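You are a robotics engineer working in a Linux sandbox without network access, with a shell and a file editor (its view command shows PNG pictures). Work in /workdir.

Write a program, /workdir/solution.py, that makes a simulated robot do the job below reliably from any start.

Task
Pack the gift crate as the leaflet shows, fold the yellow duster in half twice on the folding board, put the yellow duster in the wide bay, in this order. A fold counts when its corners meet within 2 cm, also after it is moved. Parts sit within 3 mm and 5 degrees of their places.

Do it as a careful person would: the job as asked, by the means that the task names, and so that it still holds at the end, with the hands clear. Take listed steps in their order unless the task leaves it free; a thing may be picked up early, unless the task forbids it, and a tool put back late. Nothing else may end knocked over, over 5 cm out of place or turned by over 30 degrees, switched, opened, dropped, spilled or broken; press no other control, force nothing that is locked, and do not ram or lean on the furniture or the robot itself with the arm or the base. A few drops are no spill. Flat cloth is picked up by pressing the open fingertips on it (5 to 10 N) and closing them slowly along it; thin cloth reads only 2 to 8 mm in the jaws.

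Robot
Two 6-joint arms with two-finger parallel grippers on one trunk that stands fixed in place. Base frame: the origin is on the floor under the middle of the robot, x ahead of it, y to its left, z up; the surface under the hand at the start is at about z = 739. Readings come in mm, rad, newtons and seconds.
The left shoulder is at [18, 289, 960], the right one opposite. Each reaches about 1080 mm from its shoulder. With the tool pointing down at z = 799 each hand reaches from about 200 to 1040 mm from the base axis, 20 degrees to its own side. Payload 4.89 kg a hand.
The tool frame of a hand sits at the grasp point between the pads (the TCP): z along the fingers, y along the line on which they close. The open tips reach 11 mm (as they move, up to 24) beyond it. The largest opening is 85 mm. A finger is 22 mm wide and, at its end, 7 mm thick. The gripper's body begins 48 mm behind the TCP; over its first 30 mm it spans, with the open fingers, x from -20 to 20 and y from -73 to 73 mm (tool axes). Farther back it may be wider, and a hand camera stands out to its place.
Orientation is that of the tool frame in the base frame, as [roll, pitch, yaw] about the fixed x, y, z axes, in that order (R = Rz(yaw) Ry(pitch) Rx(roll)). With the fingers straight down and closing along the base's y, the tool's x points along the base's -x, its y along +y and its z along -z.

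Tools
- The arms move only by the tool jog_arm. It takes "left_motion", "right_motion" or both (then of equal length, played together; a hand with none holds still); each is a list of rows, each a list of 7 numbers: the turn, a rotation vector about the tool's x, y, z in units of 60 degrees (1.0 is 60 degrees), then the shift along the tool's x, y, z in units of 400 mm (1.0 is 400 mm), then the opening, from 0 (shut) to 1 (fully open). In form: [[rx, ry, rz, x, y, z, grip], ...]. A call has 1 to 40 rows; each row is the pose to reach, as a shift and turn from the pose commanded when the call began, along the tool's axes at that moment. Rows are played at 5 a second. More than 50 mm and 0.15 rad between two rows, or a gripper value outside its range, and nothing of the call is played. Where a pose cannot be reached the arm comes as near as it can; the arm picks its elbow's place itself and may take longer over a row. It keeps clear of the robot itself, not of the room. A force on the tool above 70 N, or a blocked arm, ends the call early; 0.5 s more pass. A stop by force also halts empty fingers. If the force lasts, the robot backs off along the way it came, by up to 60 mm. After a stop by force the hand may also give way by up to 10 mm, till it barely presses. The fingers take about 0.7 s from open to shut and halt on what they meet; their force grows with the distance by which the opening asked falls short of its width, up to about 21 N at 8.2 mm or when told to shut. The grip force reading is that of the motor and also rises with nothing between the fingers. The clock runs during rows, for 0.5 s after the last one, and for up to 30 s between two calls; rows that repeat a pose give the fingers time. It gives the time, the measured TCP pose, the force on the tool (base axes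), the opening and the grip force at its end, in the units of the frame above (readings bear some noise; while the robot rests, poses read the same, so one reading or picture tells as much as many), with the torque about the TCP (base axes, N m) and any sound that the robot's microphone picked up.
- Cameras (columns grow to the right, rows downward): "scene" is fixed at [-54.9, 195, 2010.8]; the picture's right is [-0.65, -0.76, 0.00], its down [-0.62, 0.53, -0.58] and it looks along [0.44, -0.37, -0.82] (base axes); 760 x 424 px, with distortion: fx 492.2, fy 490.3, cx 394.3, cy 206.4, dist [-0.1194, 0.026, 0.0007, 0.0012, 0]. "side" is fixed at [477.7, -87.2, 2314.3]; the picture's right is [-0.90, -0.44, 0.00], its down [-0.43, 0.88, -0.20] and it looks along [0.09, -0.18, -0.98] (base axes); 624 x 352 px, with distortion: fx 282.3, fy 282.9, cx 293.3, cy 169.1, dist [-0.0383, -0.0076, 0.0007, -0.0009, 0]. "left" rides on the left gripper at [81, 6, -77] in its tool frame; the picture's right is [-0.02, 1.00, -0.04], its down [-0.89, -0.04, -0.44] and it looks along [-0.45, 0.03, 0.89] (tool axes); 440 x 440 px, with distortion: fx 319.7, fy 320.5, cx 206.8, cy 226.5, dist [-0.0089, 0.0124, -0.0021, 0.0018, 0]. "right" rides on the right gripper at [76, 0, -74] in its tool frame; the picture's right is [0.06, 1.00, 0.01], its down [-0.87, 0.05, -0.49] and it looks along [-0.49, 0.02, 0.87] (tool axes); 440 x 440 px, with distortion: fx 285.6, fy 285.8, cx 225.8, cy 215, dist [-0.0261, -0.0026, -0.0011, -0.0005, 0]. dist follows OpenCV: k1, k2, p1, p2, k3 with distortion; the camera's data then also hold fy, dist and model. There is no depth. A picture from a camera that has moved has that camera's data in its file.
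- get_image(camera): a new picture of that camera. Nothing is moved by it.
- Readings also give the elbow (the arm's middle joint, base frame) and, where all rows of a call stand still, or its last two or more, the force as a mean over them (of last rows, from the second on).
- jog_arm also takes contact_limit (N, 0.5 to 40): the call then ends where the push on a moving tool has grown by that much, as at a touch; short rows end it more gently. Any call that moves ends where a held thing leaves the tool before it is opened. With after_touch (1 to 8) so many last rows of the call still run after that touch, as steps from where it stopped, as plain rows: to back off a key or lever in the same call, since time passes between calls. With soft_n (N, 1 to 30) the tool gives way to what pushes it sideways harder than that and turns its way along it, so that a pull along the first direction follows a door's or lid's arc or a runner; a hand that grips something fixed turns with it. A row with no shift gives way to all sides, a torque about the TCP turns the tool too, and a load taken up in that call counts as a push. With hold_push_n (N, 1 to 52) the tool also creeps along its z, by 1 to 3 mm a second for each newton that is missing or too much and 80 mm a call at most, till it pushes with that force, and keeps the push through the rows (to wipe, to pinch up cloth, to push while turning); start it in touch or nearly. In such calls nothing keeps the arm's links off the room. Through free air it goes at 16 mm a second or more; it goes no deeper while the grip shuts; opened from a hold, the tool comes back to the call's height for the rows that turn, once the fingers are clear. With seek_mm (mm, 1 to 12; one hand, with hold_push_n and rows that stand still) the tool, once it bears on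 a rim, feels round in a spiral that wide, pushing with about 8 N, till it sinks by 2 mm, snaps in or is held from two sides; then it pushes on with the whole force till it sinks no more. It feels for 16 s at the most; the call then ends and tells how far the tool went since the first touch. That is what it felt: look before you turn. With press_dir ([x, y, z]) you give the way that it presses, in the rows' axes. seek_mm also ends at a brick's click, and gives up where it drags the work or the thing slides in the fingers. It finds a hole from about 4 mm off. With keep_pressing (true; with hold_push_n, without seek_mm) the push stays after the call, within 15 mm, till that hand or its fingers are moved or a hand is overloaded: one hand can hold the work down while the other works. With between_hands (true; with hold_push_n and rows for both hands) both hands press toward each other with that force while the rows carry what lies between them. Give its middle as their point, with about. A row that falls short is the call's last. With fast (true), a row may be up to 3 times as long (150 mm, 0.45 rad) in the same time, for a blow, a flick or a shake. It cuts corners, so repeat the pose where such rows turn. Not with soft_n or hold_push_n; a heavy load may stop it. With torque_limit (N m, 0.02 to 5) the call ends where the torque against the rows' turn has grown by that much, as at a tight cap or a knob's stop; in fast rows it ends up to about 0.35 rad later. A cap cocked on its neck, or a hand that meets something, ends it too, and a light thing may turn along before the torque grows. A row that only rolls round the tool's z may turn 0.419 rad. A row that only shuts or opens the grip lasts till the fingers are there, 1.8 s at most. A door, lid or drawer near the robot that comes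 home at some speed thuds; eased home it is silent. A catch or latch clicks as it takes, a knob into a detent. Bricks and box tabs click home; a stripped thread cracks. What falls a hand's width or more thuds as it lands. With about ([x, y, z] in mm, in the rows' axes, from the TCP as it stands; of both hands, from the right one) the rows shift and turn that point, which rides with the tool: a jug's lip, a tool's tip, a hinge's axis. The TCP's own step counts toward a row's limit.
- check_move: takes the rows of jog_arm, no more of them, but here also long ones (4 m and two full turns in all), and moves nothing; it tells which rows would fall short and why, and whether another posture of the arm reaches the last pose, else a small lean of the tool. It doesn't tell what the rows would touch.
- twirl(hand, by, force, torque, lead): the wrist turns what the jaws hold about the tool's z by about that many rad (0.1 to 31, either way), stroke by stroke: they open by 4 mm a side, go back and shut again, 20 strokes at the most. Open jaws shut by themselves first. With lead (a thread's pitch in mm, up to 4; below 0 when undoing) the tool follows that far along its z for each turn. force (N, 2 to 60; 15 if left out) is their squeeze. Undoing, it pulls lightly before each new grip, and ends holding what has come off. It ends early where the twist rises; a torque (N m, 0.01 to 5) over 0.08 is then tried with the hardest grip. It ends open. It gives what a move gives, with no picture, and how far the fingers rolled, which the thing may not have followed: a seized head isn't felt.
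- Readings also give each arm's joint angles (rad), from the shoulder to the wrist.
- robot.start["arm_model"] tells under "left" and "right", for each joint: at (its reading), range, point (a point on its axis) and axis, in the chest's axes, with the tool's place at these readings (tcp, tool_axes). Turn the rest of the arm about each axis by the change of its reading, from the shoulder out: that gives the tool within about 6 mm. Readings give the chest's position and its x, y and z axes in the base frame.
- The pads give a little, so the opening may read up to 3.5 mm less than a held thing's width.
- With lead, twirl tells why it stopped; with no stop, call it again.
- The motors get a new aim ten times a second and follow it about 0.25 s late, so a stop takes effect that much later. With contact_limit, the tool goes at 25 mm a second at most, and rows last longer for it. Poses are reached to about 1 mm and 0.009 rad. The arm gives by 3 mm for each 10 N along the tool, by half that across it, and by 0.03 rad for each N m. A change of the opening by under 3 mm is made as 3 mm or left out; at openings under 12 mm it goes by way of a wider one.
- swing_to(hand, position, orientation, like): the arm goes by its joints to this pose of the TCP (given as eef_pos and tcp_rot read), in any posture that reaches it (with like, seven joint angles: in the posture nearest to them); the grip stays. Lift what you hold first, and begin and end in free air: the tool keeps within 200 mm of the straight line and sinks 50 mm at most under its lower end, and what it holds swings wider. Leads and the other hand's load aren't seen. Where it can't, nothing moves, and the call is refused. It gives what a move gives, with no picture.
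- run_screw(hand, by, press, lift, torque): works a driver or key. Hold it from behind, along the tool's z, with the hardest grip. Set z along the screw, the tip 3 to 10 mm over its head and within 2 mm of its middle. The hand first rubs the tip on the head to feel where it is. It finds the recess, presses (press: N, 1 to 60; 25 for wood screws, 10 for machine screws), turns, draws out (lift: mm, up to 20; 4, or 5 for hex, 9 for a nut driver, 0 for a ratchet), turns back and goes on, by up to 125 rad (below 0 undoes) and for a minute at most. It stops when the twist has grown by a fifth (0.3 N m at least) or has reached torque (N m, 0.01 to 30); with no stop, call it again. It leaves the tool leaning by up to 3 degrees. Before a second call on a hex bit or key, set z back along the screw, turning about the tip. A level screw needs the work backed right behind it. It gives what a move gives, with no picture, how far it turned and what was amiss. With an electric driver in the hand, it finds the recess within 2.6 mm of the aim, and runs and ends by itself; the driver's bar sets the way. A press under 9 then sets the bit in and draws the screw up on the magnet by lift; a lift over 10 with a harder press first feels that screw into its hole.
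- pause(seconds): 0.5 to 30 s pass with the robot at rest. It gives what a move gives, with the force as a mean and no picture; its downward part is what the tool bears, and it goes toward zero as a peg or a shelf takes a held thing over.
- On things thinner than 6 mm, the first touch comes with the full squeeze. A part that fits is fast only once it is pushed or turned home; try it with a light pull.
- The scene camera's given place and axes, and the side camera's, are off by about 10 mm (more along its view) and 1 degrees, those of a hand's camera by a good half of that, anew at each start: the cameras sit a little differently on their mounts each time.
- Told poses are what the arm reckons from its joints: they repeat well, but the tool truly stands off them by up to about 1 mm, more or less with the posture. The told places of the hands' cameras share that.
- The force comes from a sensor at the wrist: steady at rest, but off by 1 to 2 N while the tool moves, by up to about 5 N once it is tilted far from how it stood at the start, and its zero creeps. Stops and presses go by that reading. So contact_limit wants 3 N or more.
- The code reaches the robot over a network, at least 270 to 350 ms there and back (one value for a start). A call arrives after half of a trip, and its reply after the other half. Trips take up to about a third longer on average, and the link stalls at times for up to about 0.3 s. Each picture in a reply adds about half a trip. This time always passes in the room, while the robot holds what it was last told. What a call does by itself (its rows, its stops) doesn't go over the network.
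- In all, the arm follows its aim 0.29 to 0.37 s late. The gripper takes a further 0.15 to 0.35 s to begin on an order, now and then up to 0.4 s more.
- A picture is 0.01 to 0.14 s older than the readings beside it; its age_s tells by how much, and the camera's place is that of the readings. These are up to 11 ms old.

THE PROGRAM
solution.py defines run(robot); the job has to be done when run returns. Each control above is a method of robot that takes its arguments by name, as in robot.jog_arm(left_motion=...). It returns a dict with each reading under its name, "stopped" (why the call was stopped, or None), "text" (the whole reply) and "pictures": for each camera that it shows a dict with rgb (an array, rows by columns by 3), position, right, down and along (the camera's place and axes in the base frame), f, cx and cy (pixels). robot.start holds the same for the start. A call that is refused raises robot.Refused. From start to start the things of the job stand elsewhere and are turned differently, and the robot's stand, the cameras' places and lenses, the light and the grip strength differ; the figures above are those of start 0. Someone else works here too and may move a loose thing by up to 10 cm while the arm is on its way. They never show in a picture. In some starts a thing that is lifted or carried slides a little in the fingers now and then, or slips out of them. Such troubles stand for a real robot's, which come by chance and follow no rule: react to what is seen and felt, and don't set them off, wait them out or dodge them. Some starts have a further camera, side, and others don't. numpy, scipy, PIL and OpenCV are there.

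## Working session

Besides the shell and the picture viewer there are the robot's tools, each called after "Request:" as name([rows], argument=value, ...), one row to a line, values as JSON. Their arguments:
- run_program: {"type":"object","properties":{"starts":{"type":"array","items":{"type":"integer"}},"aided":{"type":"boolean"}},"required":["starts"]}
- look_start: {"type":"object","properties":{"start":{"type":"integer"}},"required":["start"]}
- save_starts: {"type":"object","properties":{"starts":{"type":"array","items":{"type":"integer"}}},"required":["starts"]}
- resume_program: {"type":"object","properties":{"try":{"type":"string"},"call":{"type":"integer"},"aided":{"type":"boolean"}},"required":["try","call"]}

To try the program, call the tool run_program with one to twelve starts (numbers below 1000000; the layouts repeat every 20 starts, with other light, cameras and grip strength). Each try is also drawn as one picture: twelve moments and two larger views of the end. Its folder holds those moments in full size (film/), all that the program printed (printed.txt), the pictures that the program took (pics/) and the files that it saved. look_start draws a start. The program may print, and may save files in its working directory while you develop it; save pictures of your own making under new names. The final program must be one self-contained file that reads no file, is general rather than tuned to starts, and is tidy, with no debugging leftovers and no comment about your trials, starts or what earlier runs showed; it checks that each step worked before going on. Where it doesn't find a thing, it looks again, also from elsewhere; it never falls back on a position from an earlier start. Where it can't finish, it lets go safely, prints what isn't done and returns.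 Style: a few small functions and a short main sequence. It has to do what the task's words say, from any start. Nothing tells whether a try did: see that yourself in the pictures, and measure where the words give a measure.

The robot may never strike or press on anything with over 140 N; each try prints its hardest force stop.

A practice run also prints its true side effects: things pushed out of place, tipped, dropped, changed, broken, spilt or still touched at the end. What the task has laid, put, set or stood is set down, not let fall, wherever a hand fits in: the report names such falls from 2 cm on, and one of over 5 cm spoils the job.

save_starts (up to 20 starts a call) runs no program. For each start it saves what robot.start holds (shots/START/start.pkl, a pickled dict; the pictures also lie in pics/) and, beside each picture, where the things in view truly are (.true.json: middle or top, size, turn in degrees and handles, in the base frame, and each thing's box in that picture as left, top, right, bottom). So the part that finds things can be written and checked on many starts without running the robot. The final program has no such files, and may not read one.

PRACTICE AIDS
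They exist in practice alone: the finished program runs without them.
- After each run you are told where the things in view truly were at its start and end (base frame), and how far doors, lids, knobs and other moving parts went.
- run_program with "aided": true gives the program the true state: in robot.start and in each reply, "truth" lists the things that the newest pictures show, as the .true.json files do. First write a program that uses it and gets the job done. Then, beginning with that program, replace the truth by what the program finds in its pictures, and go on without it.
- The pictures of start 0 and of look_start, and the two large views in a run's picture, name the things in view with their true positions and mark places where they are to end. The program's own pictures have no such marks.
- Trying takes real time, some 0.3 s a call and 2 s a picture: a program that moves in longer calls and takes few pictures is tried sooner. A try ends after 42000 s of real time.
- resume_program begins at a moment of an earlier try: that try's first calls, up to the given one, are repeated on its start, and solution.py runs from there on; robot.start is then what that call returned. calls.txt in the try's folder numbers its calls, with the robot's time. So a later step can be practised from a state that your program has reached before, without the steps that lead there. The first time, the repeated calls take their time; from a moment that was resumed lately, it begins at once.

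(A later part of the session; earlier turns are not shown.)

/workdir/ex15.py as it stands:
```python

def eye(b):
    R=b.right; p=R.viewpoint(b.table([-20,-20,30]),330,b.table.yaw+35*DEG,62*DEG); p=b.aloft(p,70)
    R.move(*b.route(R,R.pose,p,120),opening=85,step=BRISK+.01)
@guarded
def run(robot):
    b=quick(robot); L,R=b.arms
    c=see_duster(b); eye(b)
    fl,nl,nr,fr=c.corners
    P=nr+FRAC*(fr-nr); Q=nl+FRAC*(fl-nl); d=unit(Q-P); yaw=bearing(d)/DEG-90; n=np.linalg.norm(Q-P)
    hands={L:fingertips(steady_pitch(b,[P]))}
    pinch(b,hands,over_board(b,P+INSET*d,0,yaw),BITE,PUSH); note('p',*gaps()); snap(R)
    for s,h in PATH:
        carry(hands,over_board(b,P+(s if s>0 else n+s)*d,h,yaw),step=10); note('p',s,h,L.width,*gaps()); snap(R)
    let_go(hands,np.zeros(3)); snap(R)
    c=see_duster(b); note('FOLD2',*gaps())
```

```bash
cd /workdir && cat src/g_clothsee.py src/h_cloth.py src/i_fold.py src/j_main.py
```

```text
# ---------------------------------------------------------------- seeing the duster

DUSTER = 262.0  # about the length of its sides
FIRM_HALF = BOARD_HALF - 13  # a fingertip chatters on the board's very edge


def toward(degrees):
    return heading(degrees * DEG)[:2]


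def table_front(picture, table):
    """The x of the table's front edge: the first line on the way out from the board."""
    xs = np.arange(-175, -250, -0.5)
    tone, clear = picture.sample(table(sheet(xs, np.arange(-150, 200))))
    step = np.median(np.abs(np.gradient(cv2.blur(tone, (15, 1)), axis=0)).sum(-1) * clear, axis=1)
    first = (step > 0.3 * step.max()).argmax()
    return xs[first + step[first:first + 8].argmax()]


def yellowness(picture, points):
    """At a grid of points: 1 where the picture shows the duster's colour, -1 where another, 0 where it has no view."""
    tone, clear = picture.sample(points)
    red, blue = np.moveaxis(chroma(cv2.GaussianBlur(tone, (0, 0), 1) - picture.owner.grey), -1, 0)
    return np.where((red - 0.3 * blue > 0.13) & (blue < -0.25), 1, -1) * clear


class Cloth:
    """The duster's outline from above, in table axes, with the tightest box round it and its corners."""

    def __init__(self, picture, table, hidden=()):
        points = sheet(np.arange(-280, 280), np.arange(-260, 340), BOARD_TOP + 3)
        yellow = yellowness(picture, table(points)) > 0
        for box in hidden:
            yellow &= ~box.hides(table(points), picture.pose.p)
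        labels, count = ndimage.label(ndimage.binary_opening(yellow, iterations=2))
        on_board = np.abs(points[..., :2]).max(-1) < BOARD_HALF
        sizes = ndimage.sum(on_board, labels, np.arange(1, count + 1))
        if not count or sizes.max() < 1000:
            raise Failed("the duster is not to be seen on the folding board")
        self.mask = ndimage.binary_fill_holes(labels == 1 + sizes.argmax())
        self.points, self.depth = points[..., :2], ndimage.distance_transform_edt(self.mask)
        self.area, self.centre = self.mask.sum(), self.points[self.mask].mean(0)
        trace = max(cv2.findContours(np.uint8(self.mask), cv2.RETR_EXTERNAL, cv2.CHAIN_APPROX_NONE)[0], key=len)
        self.outline = ndimage.gaussian_filter1d(self.points[trace[:, 0, 1], trace[:, 0, 0]], 2, axis=0, mode="wrap")
        middle, size, angle = cv2.minAreaRect(np.float32(self.outline))
        self.middle, self.yaw = np.array(middle), 10 + wrap(angle - 10, 90)
        self.size = np.roll(size, round((angle - self.yaw) / 90))
        self.fill = self.area / self.size.prod()
        self.corners = np.array([self.tip(self.yaw + angle) for angle in (45, 135, 225, 315)])
        self.sides = np.linalg.norm(self.corners - np.roll(self.corners, -1, 0), axis=1)
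        self.bulge = self.area / max(cv2.contourArea(np.float32(self.corners)), 1)

    def tip(self, direction):
        """The point that juts out most that way."""
        jut = self.outline - (np.roll(self.outline, 20, 0) + np.roll(self.outline, -20, 0)) / 2
        return self.outline[((self.outline + 1.5 * jut) @ toward(direction)).argmax()]

    def along_edge(self, corner, distance, direction):
        """Of the outline's points at this distance from a corner, the one that lies farthest that way."""
        miss = np.abs(np.linalg.norm(self.outline - corner, axis=1) - distance)
        return self.outline[(self.outline @ toward(direction) - 20 * miss).argmax()]

    def extent(self, place, direction):
        """How far the outline lies out that way, on the line through the place."""
        aside = np.abs((self.outline - place) @ toward(direction + 90))
        return (self.outline[aside < aside.min() + 5] @ toward(direction)).max()

    def far_corner(self, side):
        """Where the far edge meets the left one (side 1) or the right one (-1); the tip itself may be curled."""
        tip = self.corners[0 if side > 0 else 3]
        flank = side * self.extent(tip - [15, 0], 90 * side)
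        return np.array([self.extent(tip - [0, 15 * side], 0), (tip[1] + flank) / 2])

    def drift(self, picture, table, side):
        """How far along x a new picture shows the far edge to have shifted on that side."""
        edge = [[self.extent([0, y], 0), y, BOARD_TOP + 2] for y in self.far_corner(side)[1] - side * np.arange(20, 110)]
        shifts = np.arange(-30, 31)
        seen = yellowness(picture, table(sheet(shifts, [0]) + edge))
        return shifts[np.cumsum(seen[:, seen.all(0)][:, :30].sum(1) - 0.1 * np.sign(shifts)).argmax()]

    def foothold(self, target, yaw=0, bite=0, margin=9):
        """The place nearest to the target where both fingertips stand well on the cloth and on the board."""
        firm = (self.depth >= margin) & (np.abs(self.points).max(-1) < FIRM_HALF)
        finger = np.round(toward(yaw + 90) * bite / 2).astype(int)
        places = self.points[firm & np.roll(firm, finger, (0, 1)) & np.roll(firm, -finger, (0, 1))]
        if not len(places):
            raise Failed("the duster offers the fingertips no place on the board")
        return places[np.linalg.norm(places - target, axis=1).argmin()]

    def midline(self, direction):
        """The ends of the line that halves the cloth and runs about that way."""
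        middles = (self.corners + np.roll(self.corners, -1, 0)) / 2
        first = (unit(middles - np.roll(middles, 2, 0)) @ toward(direction)).argmax()
        return middles[first], middles[first - 2]


# ---------------------------------------------------------------- handling cloth

def see_duster(bench, place=(0, 0)):
    bench.park(bench.right)
    bench.left.move(bench.left.pose, opening=FULL_OPENING)
    return Cloth(bench.view(bench.left, [*place, 0], 400, 0, 0), bench.table, [bench.crate.bulk()])


def over_board(bench, place, height=0, yaw=0):
    """An upright frame this high over the folding board; the place and the yaw, in degrees, are in table axes."""
    return bench.table @ level([*place, BOARD_TOP + height], yaw * DEG)


def fingertips(pitch):
    """The tool's pose with its shut fingertips standing on the origin, tipped forward by so many degrees."""
    pose = tool([0, 0, 0], 0, pitch * DEG)
    return pose + -pose.R @ [np.clip(pitch / 2, -8, 8), 0, tip_reach(0)]


def steady_pitch(bench, places):
    """An upright hand chatters when it presses close to its own shoulder, so there it leans away from it."""
    farthest = np.linalg.norm(np.array(places) - bench.table.local(bench.left.base)[:2], axis=1).max()
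    return np.interp(farthest, [680, 870], [-33, 0])


def tip_load(arm):
    """The upward force on the fingertips, and by how much the one on the tool's +y side bears more than the other."""
    torque = arm.torque - np.cross(arm.pose.R[:, 2] * tip_reach(arm.opening), arm.force)
    return np.array([arm.force[2], torque @ np.cross(arm.pose.R[:, 1], UP) / (arm.opening / 2 + 4)])


def press(grips, push):
    """Set the fingertips down and load them evenly, to about this many newtons a hand."""
    move({arm: [pose + 8 * UP] * 4 for arm, pose in grips.items()}, step=20)
    free = {arm: tip_load(arm) for arm in grips}
    goals = {arm: pose + UP * (tip_reach(arm.opening) - tip_reach(0) + 1 - 0.25 * push) for arm, pose in grips.items()}
    for _ in range(8):
        move({arm: [pose] * 4 for arm, pose in goals.items()}, step=5)
        lack = {arm: ([push, 0] + free[arm] - tip_load(arm)) * [1, arm.opening > 20] for arm in grips}
        if all((np.abs(v) < [1.5 + 0.12 * push, 1 + 0.15 * push]).all() for v in lack.values()):
            break
        for arm, (force, lean) in lack.items():
            tip = arm.pose([0, 0, tip_reach(arm.opening)])
            roll = turn(np.cross(arm.pose.R[:, 1], UP) * np.clip(-0.022 * lean / push, -0.03, 0.03))
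            goals[arm] = Pose(tip, roll) @ (arm.pose + -tip) + -UP * np.clip(0.33 * force, -4, 5)
    note("  load", _, *[(tip_load(arm) - free[arm]).round() for arm in grips])


def insist(goals, opening=None, step=12):
    """A move that goes on when a fold of the cloth drops off the fingers."""
    for _ in range(3):
        stopped = move(goals, opening, step)
        if not stopped or "left the tool" not in stopped:
            return


def approach(bench, arm, pose, opening):
    way = bench.route(arm, arm.pose, pose, 115 if bench.parked(arm) else 30)
    if way is None or arm.move(*way, opening=opening, step=BRISK + 0.01):
        raise Failed(f"the {arm.name} hand does not get to the duster")


def within_reach(arm, pose):
    """The pose, leant about its fingertips toward the arm's shoulder or away from it, as far as is needed."""
    tip = pose([0, 0, tip_reach(0)])
    axis = unit(np.cross(tip - arm.base, UP)) * np.sign(np.linalg.norm(tip - arm.base) - 600)
    for angle in np.arange(0, 56) * DEG:
        leant = Pose(tip, turn(axis * angle)) @ (pose + -tip)
        if arm.reaches(leant) and arm.posture(leant)[1] > 200:
            return leant
    raise Failed(f"the work lies out of the {arm.name} hand's reach")


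# ---------------------------------------------------------------- spreading the duster

def slide(bench, stages, opening, push):
    """Press the left fingertips on the cloth and slide it through stages of place and yaw."""
    arm, hand = bench.left, fingertips(steady_pitch(bench, [place for place, _ in stages]))
    start, *way = (over_board(bench, place, 0, yaw) @ hand for place, yaw in stages)
    approach(bench, arm, start + 38 * UP, opening)
    press({arm: start}, push)
    sunk = arm.pose.p - start.p
    for pose in way:
        insist({arm: [pose + sunk]})
    insist({arm: [arm.pose + 40 * UP]}, step=20)
    return see_duster(bench, np.multiply(stages[-1][0], [0.45, 0.35]) - [25, 0])


def pull(bench, cloth, place, *way, twist=0):
    """Draw the cloth along a way by a place on its edge; press further in if it does not follow."""
    yaws = np.linspace(-twist / 2, twist / 2, 1 + len(way))
    for margin in (12, 20, 28):
        start, before = cloth.foothold(place, margin=margin), cloth
        cloth = slide(bench, list(zip((start, *way), yaws)), 0, 6)
        if np.linalg.norm(cloth.centre - before.centre) > 0.15 * np.linalg.norm(way[-1] - start) - 10:
            break
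    return cloth


def draw_out(bench, cloth):
    """Pull the heap by its left side toward the front, so that this edge trails out straight."""
    near_half = cloth.outline[cloth.outline[:, 0] < cloth.centre[0] + 10]
    cloth = pull(bench, cloth, near_half[(near_half @ toward(92)).argmax()], [-FIRM_HALF, 135])
    return pull(bench, cloth, cloth.along_edge(cloth.tip(135), 70, 60), [-FIRM_HALF, 140])


def quarter_turn(bench, cloth):
    """Bring the left edge round to the far side and pull it straight."""
    cloth = pull(bench, cloth, cloth.along_edge(cloth.tip(135), 175, 70), [100, 120], [135, 60], [125, -70])
    return pull(bench, cloth, cloth.tip(70), [125, 138])


def dangle(bench, cloth, y):
    """Hold the far side and pay the rest out over the table's edge, where it falls open; then draw it back."""
    corner = cloth.tip(50)
    along = unit(cloth.along_edge(corner, 170, -20) - corner)
    yaw = bearing(along) / DEG + 90
    place = cloth.foothold(corner + 132 * along - 48 * toward(yaw), yaw, 88)
    return slide(bench, [(place, yaw), ([0, y], 0), ([-FIRM_HALF, y], -2), ([-60, y], -2), ([45, y], 0)], 80, 14)


def is_flat(cloth):
    return cloth.sides.min() > 0.935 * max(*cloth.sides, DUSTER) and cloth.bulge < 1.09


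def spread(bench, cloth, y):
    if cloth.area < 45000:
        cloth = draw_out(bench, cloth)
    for turned in (True, False, True, False, True, True, False):
        cloth = dangle(bench, quarter_turn(bench, cloth) if turned else cloth, np.clip(y, 5, 35))
        note("ROUND", *gaps())
        if is_flat(cloth):
            break
    return dangle(bench, cloth, y) if abs(cloth.centre[1] - y) > 22 else cloth


# ---------------------------------------------------------------- folding the duster

WIDE, THIN = 72, 1.1  # the jaws' opening as they go round the edge, and the least with cloth between them
LEANS = {"left": (30, 45, 55), "right": (0, 15, 30, 45)}
RISE, FALL = ((0.2, 48, 20), (0.5, 92, 20)), ((0.58, 84, -15), (0.8, 50, -30), (1, 16, -30))
TRAILING = 62  # how far the carried packet's far end lies behind the jaws
# The jaws' way into the bay: x and y in its axes, height and slant.
OVER_WALL = ((0, 110, 64, 35), (6, 82, 63, 35), (10, 55, 62, 35), (9, 8, 46, 35), (5, -22, 29, 25), (3, -38, 17, 5))
TRUNK = Box(Pose([0, 0, 0]), [-300, -530, 700], [180, 530, 820])

# Where the jaws shut, out from the table's edge and up from the board, and how deep they dive before.
Bite = namedtuple("Bite", "out height depth")
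PACKET_BITE = Bite(-15, 29, 22)  # lifted till it lies along the pads, lest they shift its layers
# The side of a corner (1 is left), how far from it the jaws take the edge, how far off the mark they aim,
# and how far they go sideways to shift it by a millimetre.
Corner = namedtuple("Corner", "side inset aim gearing")
RIGHT_CORNER, LEFT_CORNER = Corner(-1, 34, (-17.5, -7), 1.25), Corner(1, 34, (-21.5, 2.5), 1.25)
DOUBLED_CORNER = Corner(1, 54, (-17, -2), 0.7)


def hem_bite(overhang):
    return Bite(*np.clip([0.4 * overhang - 1, 0.4 * overhang - 8, overhang + 7], [4, -4, 28], [12, 4, 38]))


class Hold:
    """A hand that takes an edge of the cloth by its faces at this y.

    It slants back from the table and leans out to its own side; at the table's edge it is turned that way
    by the skew in place of so much of the lean, which keeps its wrist higher. The angles are in degrees.
    """

    def __init__(self, bench, arm, y, bite, lean, skew, slant):
        self.bench, self.arm, self.bite, self.lean, self.skew, self.slant = bench, arm, bite, lean, skew, slant
        self.place, self.last_slant = np.array([bench.front - bite.out, y]), slant

    def pose(self, place, height, slant, opening=0, yaw=0, skew=0):
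        """With the near fingertip at the place."""
        side, corner = self.arm.side, [np.clip(-self.lean / 2, -9, 9), 0, tip_reach(opening)]
        frame = over_board(self.bench, place, height, yaw - side * skew) @ Pose([0, 0, 0], turn([0, -slant * DEG, 0]))
        return frame @ tool([opening / 2, 0, 0], side * 90 * DEG, (skew - self.lean) * DEG) @ Pose(corner).inverse()

    def scoop(self, opening=WIDE):
        """The way down in front of the table, up under the hanging edge, and on to where the jaws shut."""
        slant, last, front, (x, y), (_, top, depth) = self.slant, self.last_slant, self.bench.front, self.place, self.bite
        stops = ((30, 20, 25), (28, -depth, slant - 10 * (slant > 40)), (4 + max(48 - slant, 0) / 5, -5 - depth, slant),
                 (4.5, -20, slant), (max(front - x, 4), min(top - 6, 2), (slant + last) / 2), (front - x, top, last))
        return [self.pose([front - out, y], height, slant, opening, 0, self.skew) for out, height, slant in stops]

    def level_out(self):
        """End the scoop with the pads as near to level as there is room for."""
        while self.last_slant < 72 and self.room(self.scoop(0)[-1], 0) > 6:
            self.last_slant += 1

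    def raised(self):
        """Holding the edge up, out of the other arm's way."""
        return self.pose(self.place + [12, 0], max(self.bite.height, 14), 0)

    def stops(self):
        return self.scoop() + [self.scoop(0)[-1], self.raised()]

    def room(self, pose, opening):
        """The margin that the arm has to the trunk, the other shoulder, the table and the things on it."""
        arm, bench, other = self.arm, self.bench, self.bench.other(self.arm)
        if not arm.reaches(pose):
            return -99
        spheres, hand, shoulder = arm.spheres(pose), pose(hand_points(opening)), other.shoulder(other.rest)
        things = [box for thing in bench.others(None) for box in thing.solids()]
        table = Box(bench.table, [bench.front, -700, -60], [500, 900, 0])
        return min(arm.posture(pose)[1] - 155, TRUNK.distance(spheres).min() - 22,
                   cdist(spheres, shoulder).min() - 125, cdist(hand, shoulder).min() - 80,
                   min(box.distance(spheres).min() for box in things + [table]) - 65,
                   min(box.distance(hand).min() for box in things) - 10)

    def lowest_slant(self, place, height, slant):
        """The first slant, from this one up, at which the hand gets to the place."""
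        return next((s for s in range(slant, 50, 5) if self.room(self.pose(place, height, s), 16) > -5), 99)

    def strain(self):
        """How awkward it is to take the edge and lay it on the far one."""
        room = min(self.room(pose, WIDE) for pose in self.stops())
        if room < -8:
            return np.inf
        return (self.lowest_slant(self.place + [245, 0], 14, -30) + 1.5 * (56 - self.slant) + self.skew / 5
                + abs(self.lean - 30) / 5 + 3 * max(20 - room, 0))


def holds_at(bench, arm, y, bite=hem_bite(17), leans=None, slants=(56, 48, 40)):
    return [Hold(bench, arm, y, bite, lean, skew, slant) for lean in leans or LEANS[arm.name]
            for skew in range(0, min(lean, 30) + 1, 15) for slant in slants]


def best_place(bench, offsets, ys):
    """Where along the table's edge these hands, at their offsets from it, fold most easily, and the strain there."""
    strains = [sum(min(map(Hold.strain, holds_at(bench, arm, y + off))) for arm, off in offsets.items()) for y in ys]
    return min(zip(ndimage.maximum_filter1d(strains, 3) + np.abs(np.subtract(ys, 15)) / 3, ys))


def reach_out(bench, holds):
    """Bring the hand to the table's edge for the easiest of these holds that the arm can manage, if any."""
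    for hold in sorted(holds, key=Hold.strain):
        arm, stops = hold.arm, hold.stops()
        way = hold.strain() < np.inf and bench.route(arm, arm.pose, stops[0], 115)
        if way and arm.can_follow(way + stops):
            arm.move(*way, opening=WIDE, step=BRISK + 0.01)
            note("hold", arm.name, round(hold.place[1]), hold.lean, hold.skew, hold.slant, round(hold.strain()))
            return hold
        note("refused", arm.name, round(hold.place[1]), hold.lean, hold.skew, hold.slant, round(min(hold.room(p, WIDE) for p in stops)), way and len(way), way and STATE.get('cm'))
    return None


def offer(bench, cloth, edge, yaw, goal, opening):
    """Push the cloth out of this yaw till a point of its edge is at the goal's x and its middle at the goal's y."""
    ahead = 6 - FIRM_HALF - goal[0] + (edge - cloth.centre) @ toward(yaw)
    grip = cloth.foothold(cloth.centre + ahead * toward(yaw), yaw, opening + 8)
    x = goal[0] + (grip - edge) @ toward(yaw)
    return slide(bench, [(grip, yaw), ([(grip[0] + x) / 2, goal[1]], 0), ([x, goal[1]], 0)], opening, 12)


def near_corner(bench, cloth, side):
    """Where the overhanging corner on that side would lie if it did not droop, judged by the far edge."""
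    return np.array([cloth.far_corner(side)[0] - bench.duster, side * cloth.extent([bench.front + 10, 0], 90 * side)])


def near_edge(bench, cloth, corner):
    """The point of the near edge that is to be taken by this corner."""
    if cloth.outline[:, 0].min() < bench.front:
        return near_corner(bench, cloth, corner.side) - [3, corner.side * corner.inset]
    return cloth.along_edge(cloth.corners[1 if corner.side > 0 else 2], corner.inset, 180 + 45 * corner.side)


def lengthwise(cloth):
    """The direction of the once-folded cloth, in degrees."""
    return bearing(np.subtract(*cloth.midline(-20))) / DEG


def present(bench, cloth, corners, overhang, y):
    """Push the cloth square to the table's edge at this y, till these corners jut out so far."""
    for _ in range(2):
        edge = np.array([near_edge(bench, cloth, corner) for corner in corners])
        yaw = bearing(edge[1] - edge[0]) / DEG - 90 if len(edge) > 1 else lengthwise(cloth)
        cloth = offer(bench, cloth, edge.mean(0), yaw, [bench.front - overhang - 6, y], 72)
        excess = np.array([bench.front - overhang - near_corner(bench, cloth, corner.side)[0] for corner in corners])
        note("over", (overhang + excess).round(), *gaps())
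        if np.abs(excess).max() < 8:
            break
    return cloth


def shut(hold, widths):
    for width in widths:
        insist({hold.arm: [hold.scoop(width)[-1]]}, width, step=5)


def take_edge(hold):
    """Scoop the edge up and shut the jaws on it. Tells whether they hold it."""
    if hold.arm.move(*hold.scoop()[1:], step=12):
        return False
    shut(hold, (54, 36, 18, 0))
    note("took", hold.arm.width, *gaps()); hold.arm.look()
    return hold.arm.width > THIN


def flatten_hem(hold):
    """A hem that stands on end between the pads would slip out: draw it flat."""
    if hold.arm.width > 7:
        shut(hold, [22])
        hold.place[0] -= 8
        shut(hold, (22, 0))
        note("ON END", hold.arm.width)
    return THIN < hold.arm.width < 7


def put_back(bench, holds):
    note("PUT BACK")
    for hold in reversed(holds):
        insist({hold.arm: [hold.raised(), hold.scoop(0)[-1]]}, step=10)
        insist({hold.arm: [hold.scoop(18)[-1]]}, 18)
        insist({hold.arm: [hold.scoop(18)[0], bench.aloft(hold.scoop(18)[0], 60)]})
        bench.park(hold.arm)


def take_corners(bench, cloth, corners):
    """Each arm takes the near edge by its corner. Returns the holds with their corners, or None."""
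    holds = {}
    bench.park(bench.other(next(iter(corners))))
    for arm, corner in corners.items():
        x, y = near_corner(bench, cloth, corner.side)
        hold = reach_out(bench, holds_at(bench, arm, y - corner.side * corner.inset, hem_bite(bench.front - x)))
        if hold:
            holds[hold] = corner
        if not (hold and take_edge(hold) and flatten_hem(hold)):
            put_back(bench, holds)
            return None
        insist({arm: [hold.raised()]}, step=8)
    return holds


def swing(bench, goals, stages, step=10):
    """Take the held edge through stages of its share of the way, height and slant. Tells whether it is still held."""
    for share, height, slant in stages:
        poses = {}
        for hold, goal in goals.items():
            place = hold.place + share * (goal - hold.place)
            poses[hold.arm] = [hold.pose(place, height, min(hold.lowest_slant(place, height, slant), 48))]
        insist(poses, step=step)
        note("p", share, [hold.arm.width for hold in goals], *gaps())
        if min(hold.arm.width for hold in goals) < THIN:
            return False
    return True


def landing(bench, cloth, hold, corner, picture=None):
    """Where the jaws must come down for their corner to meet the far one; the picture shows what has shifted."""
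    drift = cloth.drift(picture, bench.table, corner.side) if picture else 0
    near, far = near_corner(bench, cloth, corner.side), cloth.far_corner(corner.side)
    return np.add([far[0] + 1.5 * drift, hold.place[1] + corner.gearing * (far - near)[1]], corner.aim)


def turn_over(bench, cloth, holds):
    """Carry the held edge over like a page, so that the lower half stays put, and let go. Tells whether it held."""
    if not swing(bench, {hold: landing(bench, cloth, hold, corner) for hold, corner in holds.items()}, RISE):
        return False
    goals = {hold: landing(bench, cloth, hold, corner, hold.arm.look()) for hold, corner in holds.items()}
    if not swing(bench, goals, FALL):
        return False
    insist({hold.arm: [hold.arm.pose] for hold in goals}, 16)
    return swing(bench, goals, ((1.09, 22, -30), (1.05, 70, 0)), step=7)


def fold(bench, cloth, y, corners, overhang=17):
    """Lay the near edge on the far one, each arm by its corner. Tells whether that worked; if not, it is laid back."""
    cloth = present(bench, cloth, corners.values(), overhang, y)
    holds = take_corners(bench, cloth, corners)
    if holds and not turn_over(bench, cloth, holds):
        insist({hold.arm: [hold.pose(hold.place + [x, 0], x, 20) for x in (100, 50)] for hold in holds})
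        put_back(bench, holds)
        return False
    return bool(holds)


def pat(bench, cloth, corners, layers):
    """Lay curled corners flat with the fingertips, coming down on them from the inside."""
    arm = bench.left
    for corner in corners:
        outward = cloth.yaw + 45 + 90 * corner
        start, end = (over_board(bench, cloth.corners[corner] - (7 + rise) * toward(outward), layers - 0.5 + rise,
                                 wrap(outward + 90, 180)) @ fingertips(0) for rise in (36, 0))
        approach(bench, arm, within_reach(arm, start), 0)
        insist({arm: [within_reach(arm, pose) for pose in (end, end, end, end + 40 * UP)]}, step=7)
        note("pat", *gaps())
    return see_duster(bench, [-50, cloth.centre[1]])


def first_fold(bench, y):
    """Spread the duster and fold it with both hands; each new try brings another of its edges to the front."""
    for shift in (0, 0, 18, -18, 9):
        cloth = spread(bench, see_duster(bench), y + shift)
        note("FLAT", is_flat(cloth), bench.front, y)
        bench.duster = np.sqrt(cloth.area) - 2
        if fold(bench, cloth, y + shift, {bench.right: RIGHT_CORNER, bench.left: LEFT_CORNER}):
            return pat(bench, see_duster(bench, [-50, y]), (3, 0), 2)
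        dangle(bench, see_duster(bench), y)
    raise Failed("the duster's edge does not stay in the jaws")


def turn_strip(bench, cloth, y):
    """Pull the once-folded cloth round by its ends till it lies along x with its open side on the left."""
    if cloth.size[1] > cloth.size[0]:
        cloth = pull(bench, cloth, cloth.midline(-80)[0], [60, cloth.centre[1] - 95], [135, y / 2 - 30], twist=40)
    note("turn", *gaps())
    for x in (-140, 135, -140, 135, -140):
        end = cloth.midline(160 if x < 0 else -20)[0]
        cloth = pull(bench, cloth, end, [x, y] + (end - [x, y]) * [0.5, 0.15], [x, y], twist=-lengthwise(cloth))
        note("turn", *gaps())
        if x < 0 and all(abs(end[1] - y) < 26 for end in cloth.midline(0)):
            break
    return cloth


def second_fold(bench, cloth):
    plans = [(best_place(bench, {arm: 11}, range(-70, 91, 10)), arm) for arm in bench.arms[::-1]]
    plans.sort(key=lambda plan: plan[0])
    for ((_, y), arm), overhang in zip([plans[0], plans[0], plans[1], plans[0]], (17, 13, 17, 21)):
        note("fold2", arm.name, y)
        if fold(bench, turn_strip(bench, cloth, y), y, {arm: DOUBLED_CORNER}, overhang):
            return pat(bench, see_duster(bench, [-50, y]), (0,), 4)
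        cloth = see_duster(bench, [-50, y])
        cloth = pull(bench, cloth, cloth.midline(0)[0], [135, y])
    raise Failed("the duster's edge does not stay in the jaws")


def take_packet(bench, cloth, y):
    """The right hand takes the folded duster by its last fold, at this y. Returns the hold, or None."""
    cloth = offer(bench, cloth, cloth.midline(180)[0], cloth.yaw, [bench.front - 26, y], 36)
    bench.park(bench.left)
    good, steep = (holds_at(bench, bench.right, cloth.middle[1] + 2, PACKET_BITE, (0, 15, 25), slants)
                   for slants in ((56, 48, 40), (36,)))
    hold = reach_out(bench, good) or reach_out(bench, steep)
    if hold:
        hold.level_out()
        if take_edge(hold):
            return hold
        put_back(bench, [hold])
    return None


def trail(hold, bay):
    """A way for the hand round the packet's far end and over the crate's wall, on which the packet is only pulled."""
    tail = hold.place + [TRAILING, 0]
    stops = [(bay([x, y, 0])[:2], height, slant) for x, y, height, slant in OVER_WALL]
    yaws = np.linspace(0, bearing(tail - stops[0][0]) / DEG, 7)
    way = [hold.pose(tail - TRAILING * toward(yaw), 64, 32, 0, yaw) for yaw in yaws]
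    for place, height, slant in stops:
        yaw = bearing(tail - place) / DEG
        way.append(hold.pose(place, height, slant, 0, yaw))
        tail = place + TRAILING * toward(yaw)
    return way


def put_away(bench, cloth):
    """Trail the packet into the wide bay; on its way out the hand wipes the held edge down."""
    hold = take_packet(bench, cloth, -72) or take_packet(bench, see_duster(bench, [-80, -40]), -84)
    if not hold:
        raise Failed("the folded duster does not stay in the jaws")
    arm, bay = hold.arm, bench.table.inverse() @ bench.crate.bay()
    for pose in trail(hold, bay):
        insist({arm: [within_reach(arm, pose)]}, step=10)
        note("c", hold.arm.width, *gaps())
    watch()
    insist({arm: [arm.pose]}, 18)
    insist({arm: [arm.pose + bench.crate.bay().R @ [0, -18, 42]]}, step=5)
    arm.move(bench.aloft(arm.pose, 115))
    arm.move(arm.pose, opening=FULL_OPENING)
    return bench.view(arm, bay.p, 300, 60, 0)


# ---------------------------------------------------------------- the job

def prepare_folding(bench):
    """Find the table's edge and the best place along it; the left arm now rests with its shoulder turned away."""
    see_duster(bench, [-70, 0])
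    bench.front = table_front(bench.left.picture, bench.table)
    bench.left.rest = tool(bench.table([-790, bench.table.local(bench.left.base)[1] + 400, 300]), 120 * DEG)
    return best_place(bench, {bench.left: 100, bench.right: -100}, range(-20, 71, 10))[1]


def fold_duster(bench):
    cloth = first_fold(bench, prepare_folding(bench))
    note("FOLD1", *gaps())
    cloth = second_fold(bench, cloth)
    note("FOLD2", *gaps())
    return cloth
```

```bash
cd /workdir && cat src/a_core.py && cat mk.sh && cat ex25.py ex29.py && wc src/*.py
```

```text
"""Pack the gift crate by its leaflet, fold the yellow duster twice and lay it in the wide bay.

Lengths are in mm and angles in rad, in the robot's base frame unless a name says otherwise.
"""
import itertools
from collections import namedtuple

import cv2
import numpy as np
from scipy import ndimage
from scipy.optimize import least_squares
from scipy.spatial.distance import cdist
from scipy.spatial.transform import Rotation

UP = np.array([0.0, 0.0, 1.0])
DEG = np.pi / 180
FULL_OPENING = 85.0
SLOW, BRISK = 45.0, 80.0  # mm a row


class Failed(Exception):
    """A step could not be done."""


def first(items):
    return items[0]


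# ---------------------------------------------------------------- geometry

def unit(v):
    return v / np.maximum(np.linalg.norm(v, axis=-1, keepdims=True), 1e-9)


def wrap(angle, period=2 * np.pi):
    return (angle + period / 2) % period - period / 2


def heading(angle):
    return np.array([np.cos(angle), np.sin(angle), 0.0])


def bearing(v):
    return np.arctan2(v[1], v[0])


def turn(vector):
    return cv2.Rodrigues(np.asarray(vector, float))[0]


def turn_vector(matrix):
    return Rotation.from_matrix(matrix).as_rotvec()


class Pose:
    """A frame: calling it takes points from its own axes into its parent's."""

    def __init__(self, p, R=None):
        self.p = np.array(p, float)
        self.R = np.eye(3) if R is None else R

    def __call__(self, points):
        return np.asarray(points, float) @ self.R.T + self.p

    def __matmul__(self, other):
        return Pose(self(other.p), self.R @ other.R)

    def __add__(self, shift):
        return Pose(self.p + shift, self.R)

    def local(self, points):
        return (np.asarray(points, float) - self.p) @ self.R

    def inverse(self):
        return Pose(-self.p @ self.R, self.R.T)

    @property
    def yaw(self):
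        return bearing(self.R[:, 0])


def level(p, yaw=0.0):
    """An upright frame."""
    return Pose(p, turn(UP * yaw))


def tool(p, yaw=0.0, pitch=0.0):
    """Fingers down with the camera behind them as seen along yaw; pitch tips them forward."""
    return Pose(p, turn(UP * yaw) @ turn([0, -pitch, 0]) @ np.diag([-1.0, 1.0, -1.0]))


def tip_reach(opening):
    """How far the fingertips stand beyond the TCP."""
    return np.interp(opening, [0, 17, 34, 51, 68, 85], [23.8, 23.8, 22.7, 20.4, 16.4, 10.5])


def lattice(xs, ys, zs):
    return np.array(list(itertools.product(xs, ys, zs)), float)


def sheet(xs, ys, z=0.0):
    """A level grid of points, indexed by x and then y."""
    return np.stack(np.meshgrid(xs, ys, [z], indexing="ij"), -1)[:, :, 0].astype(float)


def beads(corners):
    """Points at most 35 mm apart along a polyline."""
    return np.concatenate([np.linspace(a, b, 2 + int(np.linalg.norm(b - a) / 35)) for a, b in zip(corners, corners[1:])])


def finger_blocks(opening):
    """The corners of convex blocks that make up the two fingers, in tool axes."""
    inner, tip = opening / 2, tip_reach(opening)
    levels = [(11, inner, inner + 7, tip), (11, inner, inner + 10, tip - 20), (11, inner, inner + 14, tip - 37),
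              (19, inner, inner + 30, tip - 45), (20, 0, max(inner + 30, 62), -80)]
    return [np.vstack([lattice([-x, 0, x], [side * y0, side * y1], [z]) for x, y0, y1, z in pair])
            for side in (1, -1) for pair in zip(levels, levels[1:])]


PALM = lattice([-32, 32], [-40, 40], [-80, -66])
CAMERA_AND_PLUG = np.vstack([lattice([60, 85, 112], [-25, 0, 25], [-105, -68]), lattice([-58], [-20, 20], [-72])])


def hand_points(opening):
    """Points all over the outside of the hand, in tool axes."""
    blocks = finger_blocks(opening)
    return np.vstack(blocks + [(block[:6] + block[6:]) / 2 for block in blocks] + [PALM, CAMERA_AND_PLUG])


def beyond(a, b):
    """The signed distance from a corner, given those from its two faces."""
    return np.hypot(np.maximum(a, 0), np.maximum(b, 0)) + np.minimum(np.maximum(a, b), 0)


class Box:
    """An obstacle between two corners, given in a frame; its upright edges may be rounded."""

    def __init__(self, frame, low, high, radius=0.0):
        self.frame, self.low, self.high, self.radius = frame, np.array(low, float), np.array(high, float), radius

    def distance(self, points):
        q = self.frame.local(points)
        x, y, z = np.moveaxis(np.maximum(self.low - q, q - self.high), -1, 0)
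        return beyond(beyond(x + self.radius, y + self.radius) - self.radius, z)

    def corners(self):
        return self.frame(lattice(*zip(self.low, self.high)))

    def hides(self, points, eye):
        q = self.frame.local(points)
        ray = self.frame.local(eye) - q + 1e-9
        a, b = (self.low + 0.3 - q) / ray, (self.high - 0.3 - q) / ray
        return np.maximum(np.minimum(a, b).max(-1), 0) < np.minimum(np.maximum(a, b).min(-1), 1)


# ---------------------------------------------------------------- cameras

class Picture:
    """A picture and its camera. The owner's mount_error corrects the camera's told place."""

    def __init__(self, data, owner=None):
        self.rgb = np.ascontiguousarray(data["rgb"], np.uint8)
        u, _, vt = np.linalg.svd(np.array([data["right"], data["down"], data["along"]], float).T)
        self.told = Pose(data["position"], u @ vt)
        self.owner = owner
        self.focal = np.array([data["f"], data.get("fy", data["f"])], float)
        self.centre = np.array([data["cx"], data["cy"]], float)
        self.dist = np.array(data.get("dist", np.zeros(5)), float)
        self.tone = np.log(cv2.GaussianBlur(self.rgb.astype(np.float32), (0, 0), 0.6) + 12)
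        self.clear = np.pad(np.ones(np.subtract(self.rgb.shape[:2], 6), np.float32), 3)
        for block in finger_blocks(owner.width + 4) + [PALM] + owner.load if owner else []:
            self.hide(owner.pose(block), margin=9)

    @property
    def pose(self):
        return self.told @ self.owner.mount_error if self.owner else self.told

    def pixels(self, points):
        q = self.pose.local(points)
        depth = np.maximum(q[..., 2], 1e-3)
        x, y = np.clip(q[..., 0] / depth, -1.4, 1.4), np.clip(q[..., 1] / depth, -1.4, 1.4)
        k1, k2, p1, p2, k3 = self.dist
        r = x * x + y * y
        gain = 1 + r * (k1 + r * (k2 + r * k3))
        bent = [x * gain + 2 * p1 * x * y + p2 * (r + 2 * x * x),
                y * gain + 2 * p2 * x * y + p1 * (r + 2 * y * y)]
        return np.stack(bent, -1) * self.focal + self.centre

    def hide(self, corners, margin=3):
        """Leave out the part of the picture that a convex body covers."""
        hull = cv2.convexHull(self.pixels(corners).round().astype(np.int32))
        cv2.fillConvexPoly(self.clear, hull, 0)
        cv2.polylines(self.clear, [hull], True, 0, 2 * margin)

    def sights(self, pixels):
        """Lines of sight through pixels, in the camera's axes."""
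        bent = (np.asarray(pixels, float).reshape(-1, 1, 2) - self.centre) / self.focal
        flat = cv2.undistortPoints(bent, np.eye(3), self.dist).reshape(-1, 2)
        return unit(np.column_stack([flat, np.ones(len(flat))]))

    def on_level(self, pixels, z):
        pose = self.pose
        rays = self.sights(pixels) @ pose.R.T
        return pose.p + rays * (z - pose.p[2]) / np.minimum(rays[:, 2:], -1e-3)

    def at(self, pixels):
        """Log colours at a grid of pixels, and which of them are in clear view."""
        pixels = pixels.astype(np.float32)
        return (cv2.remap(self.tone, pixels, None, cv2.INTER_LINEAR, borderMode=cv2.BORDER_REPLICATE),
                cv2.remap(self.clear, pixels, None, cv2.INTER_NEAREST) > 0)

    def sample(self, points):
        return self.at(self.pixels(points))


# ---------------------------------------------------------------- arms

class Arm:
    UPPER, FORE, SIDESTEP, WRIST, HAND = 426.0, 392.0, 134.0, 100.0, 242.0

    def __init__(self, robot, name):
        self.robot, self.name = robot, name
        self.side = 1 if name == "left" else -1
        start = robot.start
        self.base = np.add(start["chest position"], start["arm_model"][name]["point"][0])
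        self.rest = tool(self.base + [300, self.side * 60, 100])
        self.read(start)
        self.opening = min(self.width, FULL_OPENING)
        self.mount_error = Pose(np.zeros(3))
        self.grey = np.zeros(3)
        self.load = []  # convex blocks of what it holds, in tool axes
        self.picture = Picture(start["pictures"][name], self)
        self.mount = self.pose.inverse() @ self.picture.told

    def read(self, reply):
        key = self.name + "_"
        self.pose = Pose(reply[key + "eef_pos"], Rotation.from_euler("xyz", reply[key + "tcp_rot"]).as_matrix())
        self.width = reply[key + "width"]
        self.force = np.array(reply[key + "wrist_force"], float)
        self.torque = 1000 * np.array(reply[key + "torque"], float)
        self.reply = reply

    def look(self):
        self.picture = Picture(self.robot.get_image(camera=self.name)["pictures"][self.name], self)
        return self.picture

    def posture(self, pose):
        """For a tool pose: the corners of the arm from the elbow on, its stretch and the hand's roll."""
        wrist = pose([0, 0, -self.HAND])
        out = wrist - self.base
        swing = bearing(out) + self.side * np.arcsin(min(1.0, self.SIDESTEP / np.hypot(*out[:2])))
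        left = heading(swing + np.pi / 2)
        ahead = unit(np.cross(pose.R[:, 2], left))
        knuckle = wrist - self.WRIST * ahead
        end = knuckle + self.side * self.SIDESTEP * left
        stretch = np.linalg.norm(end - self.base)
        along = (stretch ** 2 + self.UPPER ** 2 - self.FORE ** 2) / (2 * stretch)
        line = (end - self.base) / stretch
        elbow = self.base + along * line + np.sqrt(max(self.UPPER ** 2 - along ** 2, 0)) * np.cross(line, left)
        roll = np.arctan2(-ahead @ pose.R[:, 1], -ahead @ pose.R[:, 0])
        corners = [elbow, end, end + self.side * 15 * left, knuckle, knuckle - 15 * ahead, wrist,
                   pose([0, 0, -self.HAND - 15]), pose([0, 0, -115])]
        return np.array(corners), stretch, roll

    def reaches(self, pose, slack=0):
        _, stretch, roll = self.posture(pose)
        return 160 < stretch < 800 + 8 * slack and abs(roll) < 2.92 + 0.08 * slack

    def spheres(self, pose):
        """Centres of spheres of 45 mm radius that cover the arm from the elbow to the gripper's body."""
        return beads(self.posture(pose)[0])

    def shoulder(self, pose):
        """Points along the middle of the shoulder and the upper arm, which stands out to the inner side."""
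        elbow, end, outside = self.posture(pose)[0][:3]
        inward = 138 * unit(end - outside)
        return beads([self.base - 160 * UP, self.base, self.base + inward, elbow + inward])

    def coordinates(self, pose):
        """Place, lean and yaw, with the yaw counted the way the wrist can roll."""
        axis = np.cross(-UP, pose.R[:, 2])
        lean = unit(axis) * np.arctan2(np.linalg.norm(axis), -pose.R[2, 2])
        yaw = bearing(-(turn(-lean) @ pose.R)[:, 0])
        near = bearing(pose.p - self.base) + self.posture(pose)[2]
        return np.r_[pose.p, lean[:2], near + wrap(yaw - near)]

    def steps(self, start, goal, step):
        """How many rows the way takes, at so many mm a row."""
        way = self.coordinates(goal) - self.coordinates(start)
        swing = 0.115 if step <= SLOW else 0.3
        return max(1, int(np.ceil(max(np.linalg.norm(way[:3]) / step, np.linalg.norm(way[3:]) / swing))))

    def line(self, start, goal, count):
        way = np.linspace(self.coordinates(start), self.coordinates(goal), count + 1)[1:]
        return [Pose(c[:3], turn([c[3], c[4], 0]) @ tool(c[:3], c[5]).R) for c in way]

    def rows(self, poses, openings):
        steps = [self.pose.inverse() @ pose for pose in poses]
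        return [[*map(float, turn_vector(s.R) / (60 * DEG)), *map(float, s.p / 400), float(w / FULL_OPENING)]
                for s, w in zip(steps, openings)]

    def can_follow(self, poses):
        """Whether the arm keeps clear of the rest of the robot on this way."""
        rows = self.rows(poses, [self.opening] * len(poses))
        return "fall short" not in self.robot.check_move(**{self.name + "_motion": rows[-40:]})["text"]

    def play(self, poses, opening=None, **options):
        return play({self: poses}, opening, **options)

    def move(self, *goals, **options):
        return move({self: goals}, **options)

    def viewpoint(self, target, distance, yaw, slant):
        """The tool pose that shows the target clear of the fingers, seen at a slant from the vertical."""
        sight = self.mount.R @ unit(np.array([0, -0.18, 1]))
        pose = tool(target, yaw, slant - np.arctan2(-sight[0], sight[2]))
        return pose + -pose.R @ (self.mount.p + distance * sight)


def play(paths, opening=None, **options):
    """Run one arm or both through their poses. Returns why they stopped early, or None."""
    total, done = len(next(iter(paths.values()))), 0
    openings = {arm: np.broadcast_to(arm.opening if opening is None else opening, total) for arm in paths}
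    while done < total:
        end = done + 1
        while end < min(total, done + 40) and all(np.trace(arm.pose.R.T @ paths[arm][end].R) > -0.6 for arm in paths):
            end += 1
        rows = {arm.name + "_motion": arm.rows(paths[arm][done:end], openings[arm][done:end]) for arm in paths}
        reply = next(iter(paths)).robot.jog_arm(**rows, **options)
        for arm, poses in paths.items():
            arm.read(reply)
            arm.opening = openings[arm][end - 1]
        if reply["stopped"]:
            return reply["stopped"]
        if any(np.linalg.norm(arm.pose.p - poses[end - 1].p) > 12 for arm, poses in paths.items()):
            return "the arm fell short"
        done = end
    return None


def move(goals, opening=None, step=SLOW, **options):
    """Move one arm or both, in step, along straight lines through their goals."""
    paths = {arm: [arm.pose] for arm in goals}
    for stage in zip(*goals.values()):
        count = max(arm.steps(paths[arm][-1], goal, step) for arm, goal in zip(goals, stage))
        for arm, goal in zip(goals, stage):
            paths[arm] += arm.line(paths[arm][-1], goal, count)
    if step > SLOW:
        options["fast"] = True
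    return play({arm: poses[1:] for arm, poses in paths.items()}, opening, **options)
# sh mk.sh ex15.py 'A=1;B=2'
(cat src/*.py debug.py $1; echo "$2") > solution.py; python3 -c "import solution"

@guarded
def run(robot):
    b=Bench(robot); take_stock(b); keep(b)
    for p in b.parts:
        try: pack(b,p)
        except Failed as e: note('FAILED',e)
    keep(b); note('PACKED'); STATE['eye']=b.arms
    put_away(b,fold_duster(b)); note('END',*gaps())

@guarded
def run(robot):
    b=Bench(robot); take_stock(b); keep(b)
    put_away(b,fold_duster(b)); note('END',*gaps())
   350   1779  14418 src/a_core.py
    52    293   2427 src/b_calib.py
   108    659   5389 src/c_vision.py
   287   2173  16213 src/d_things.py
   122    764   6280 src/e_bench.py
   364   2217  17468 src/f_pack.py
   242   1785  14830 src/f_stray.py
    96    653   5440 src/g_clothsee.py
   136    863   6420 src/h_cloth.py
   336   2248  16806 src/i_fold.py
    18     68    704 src/j_main.py
  2111  13502 106395 total
```

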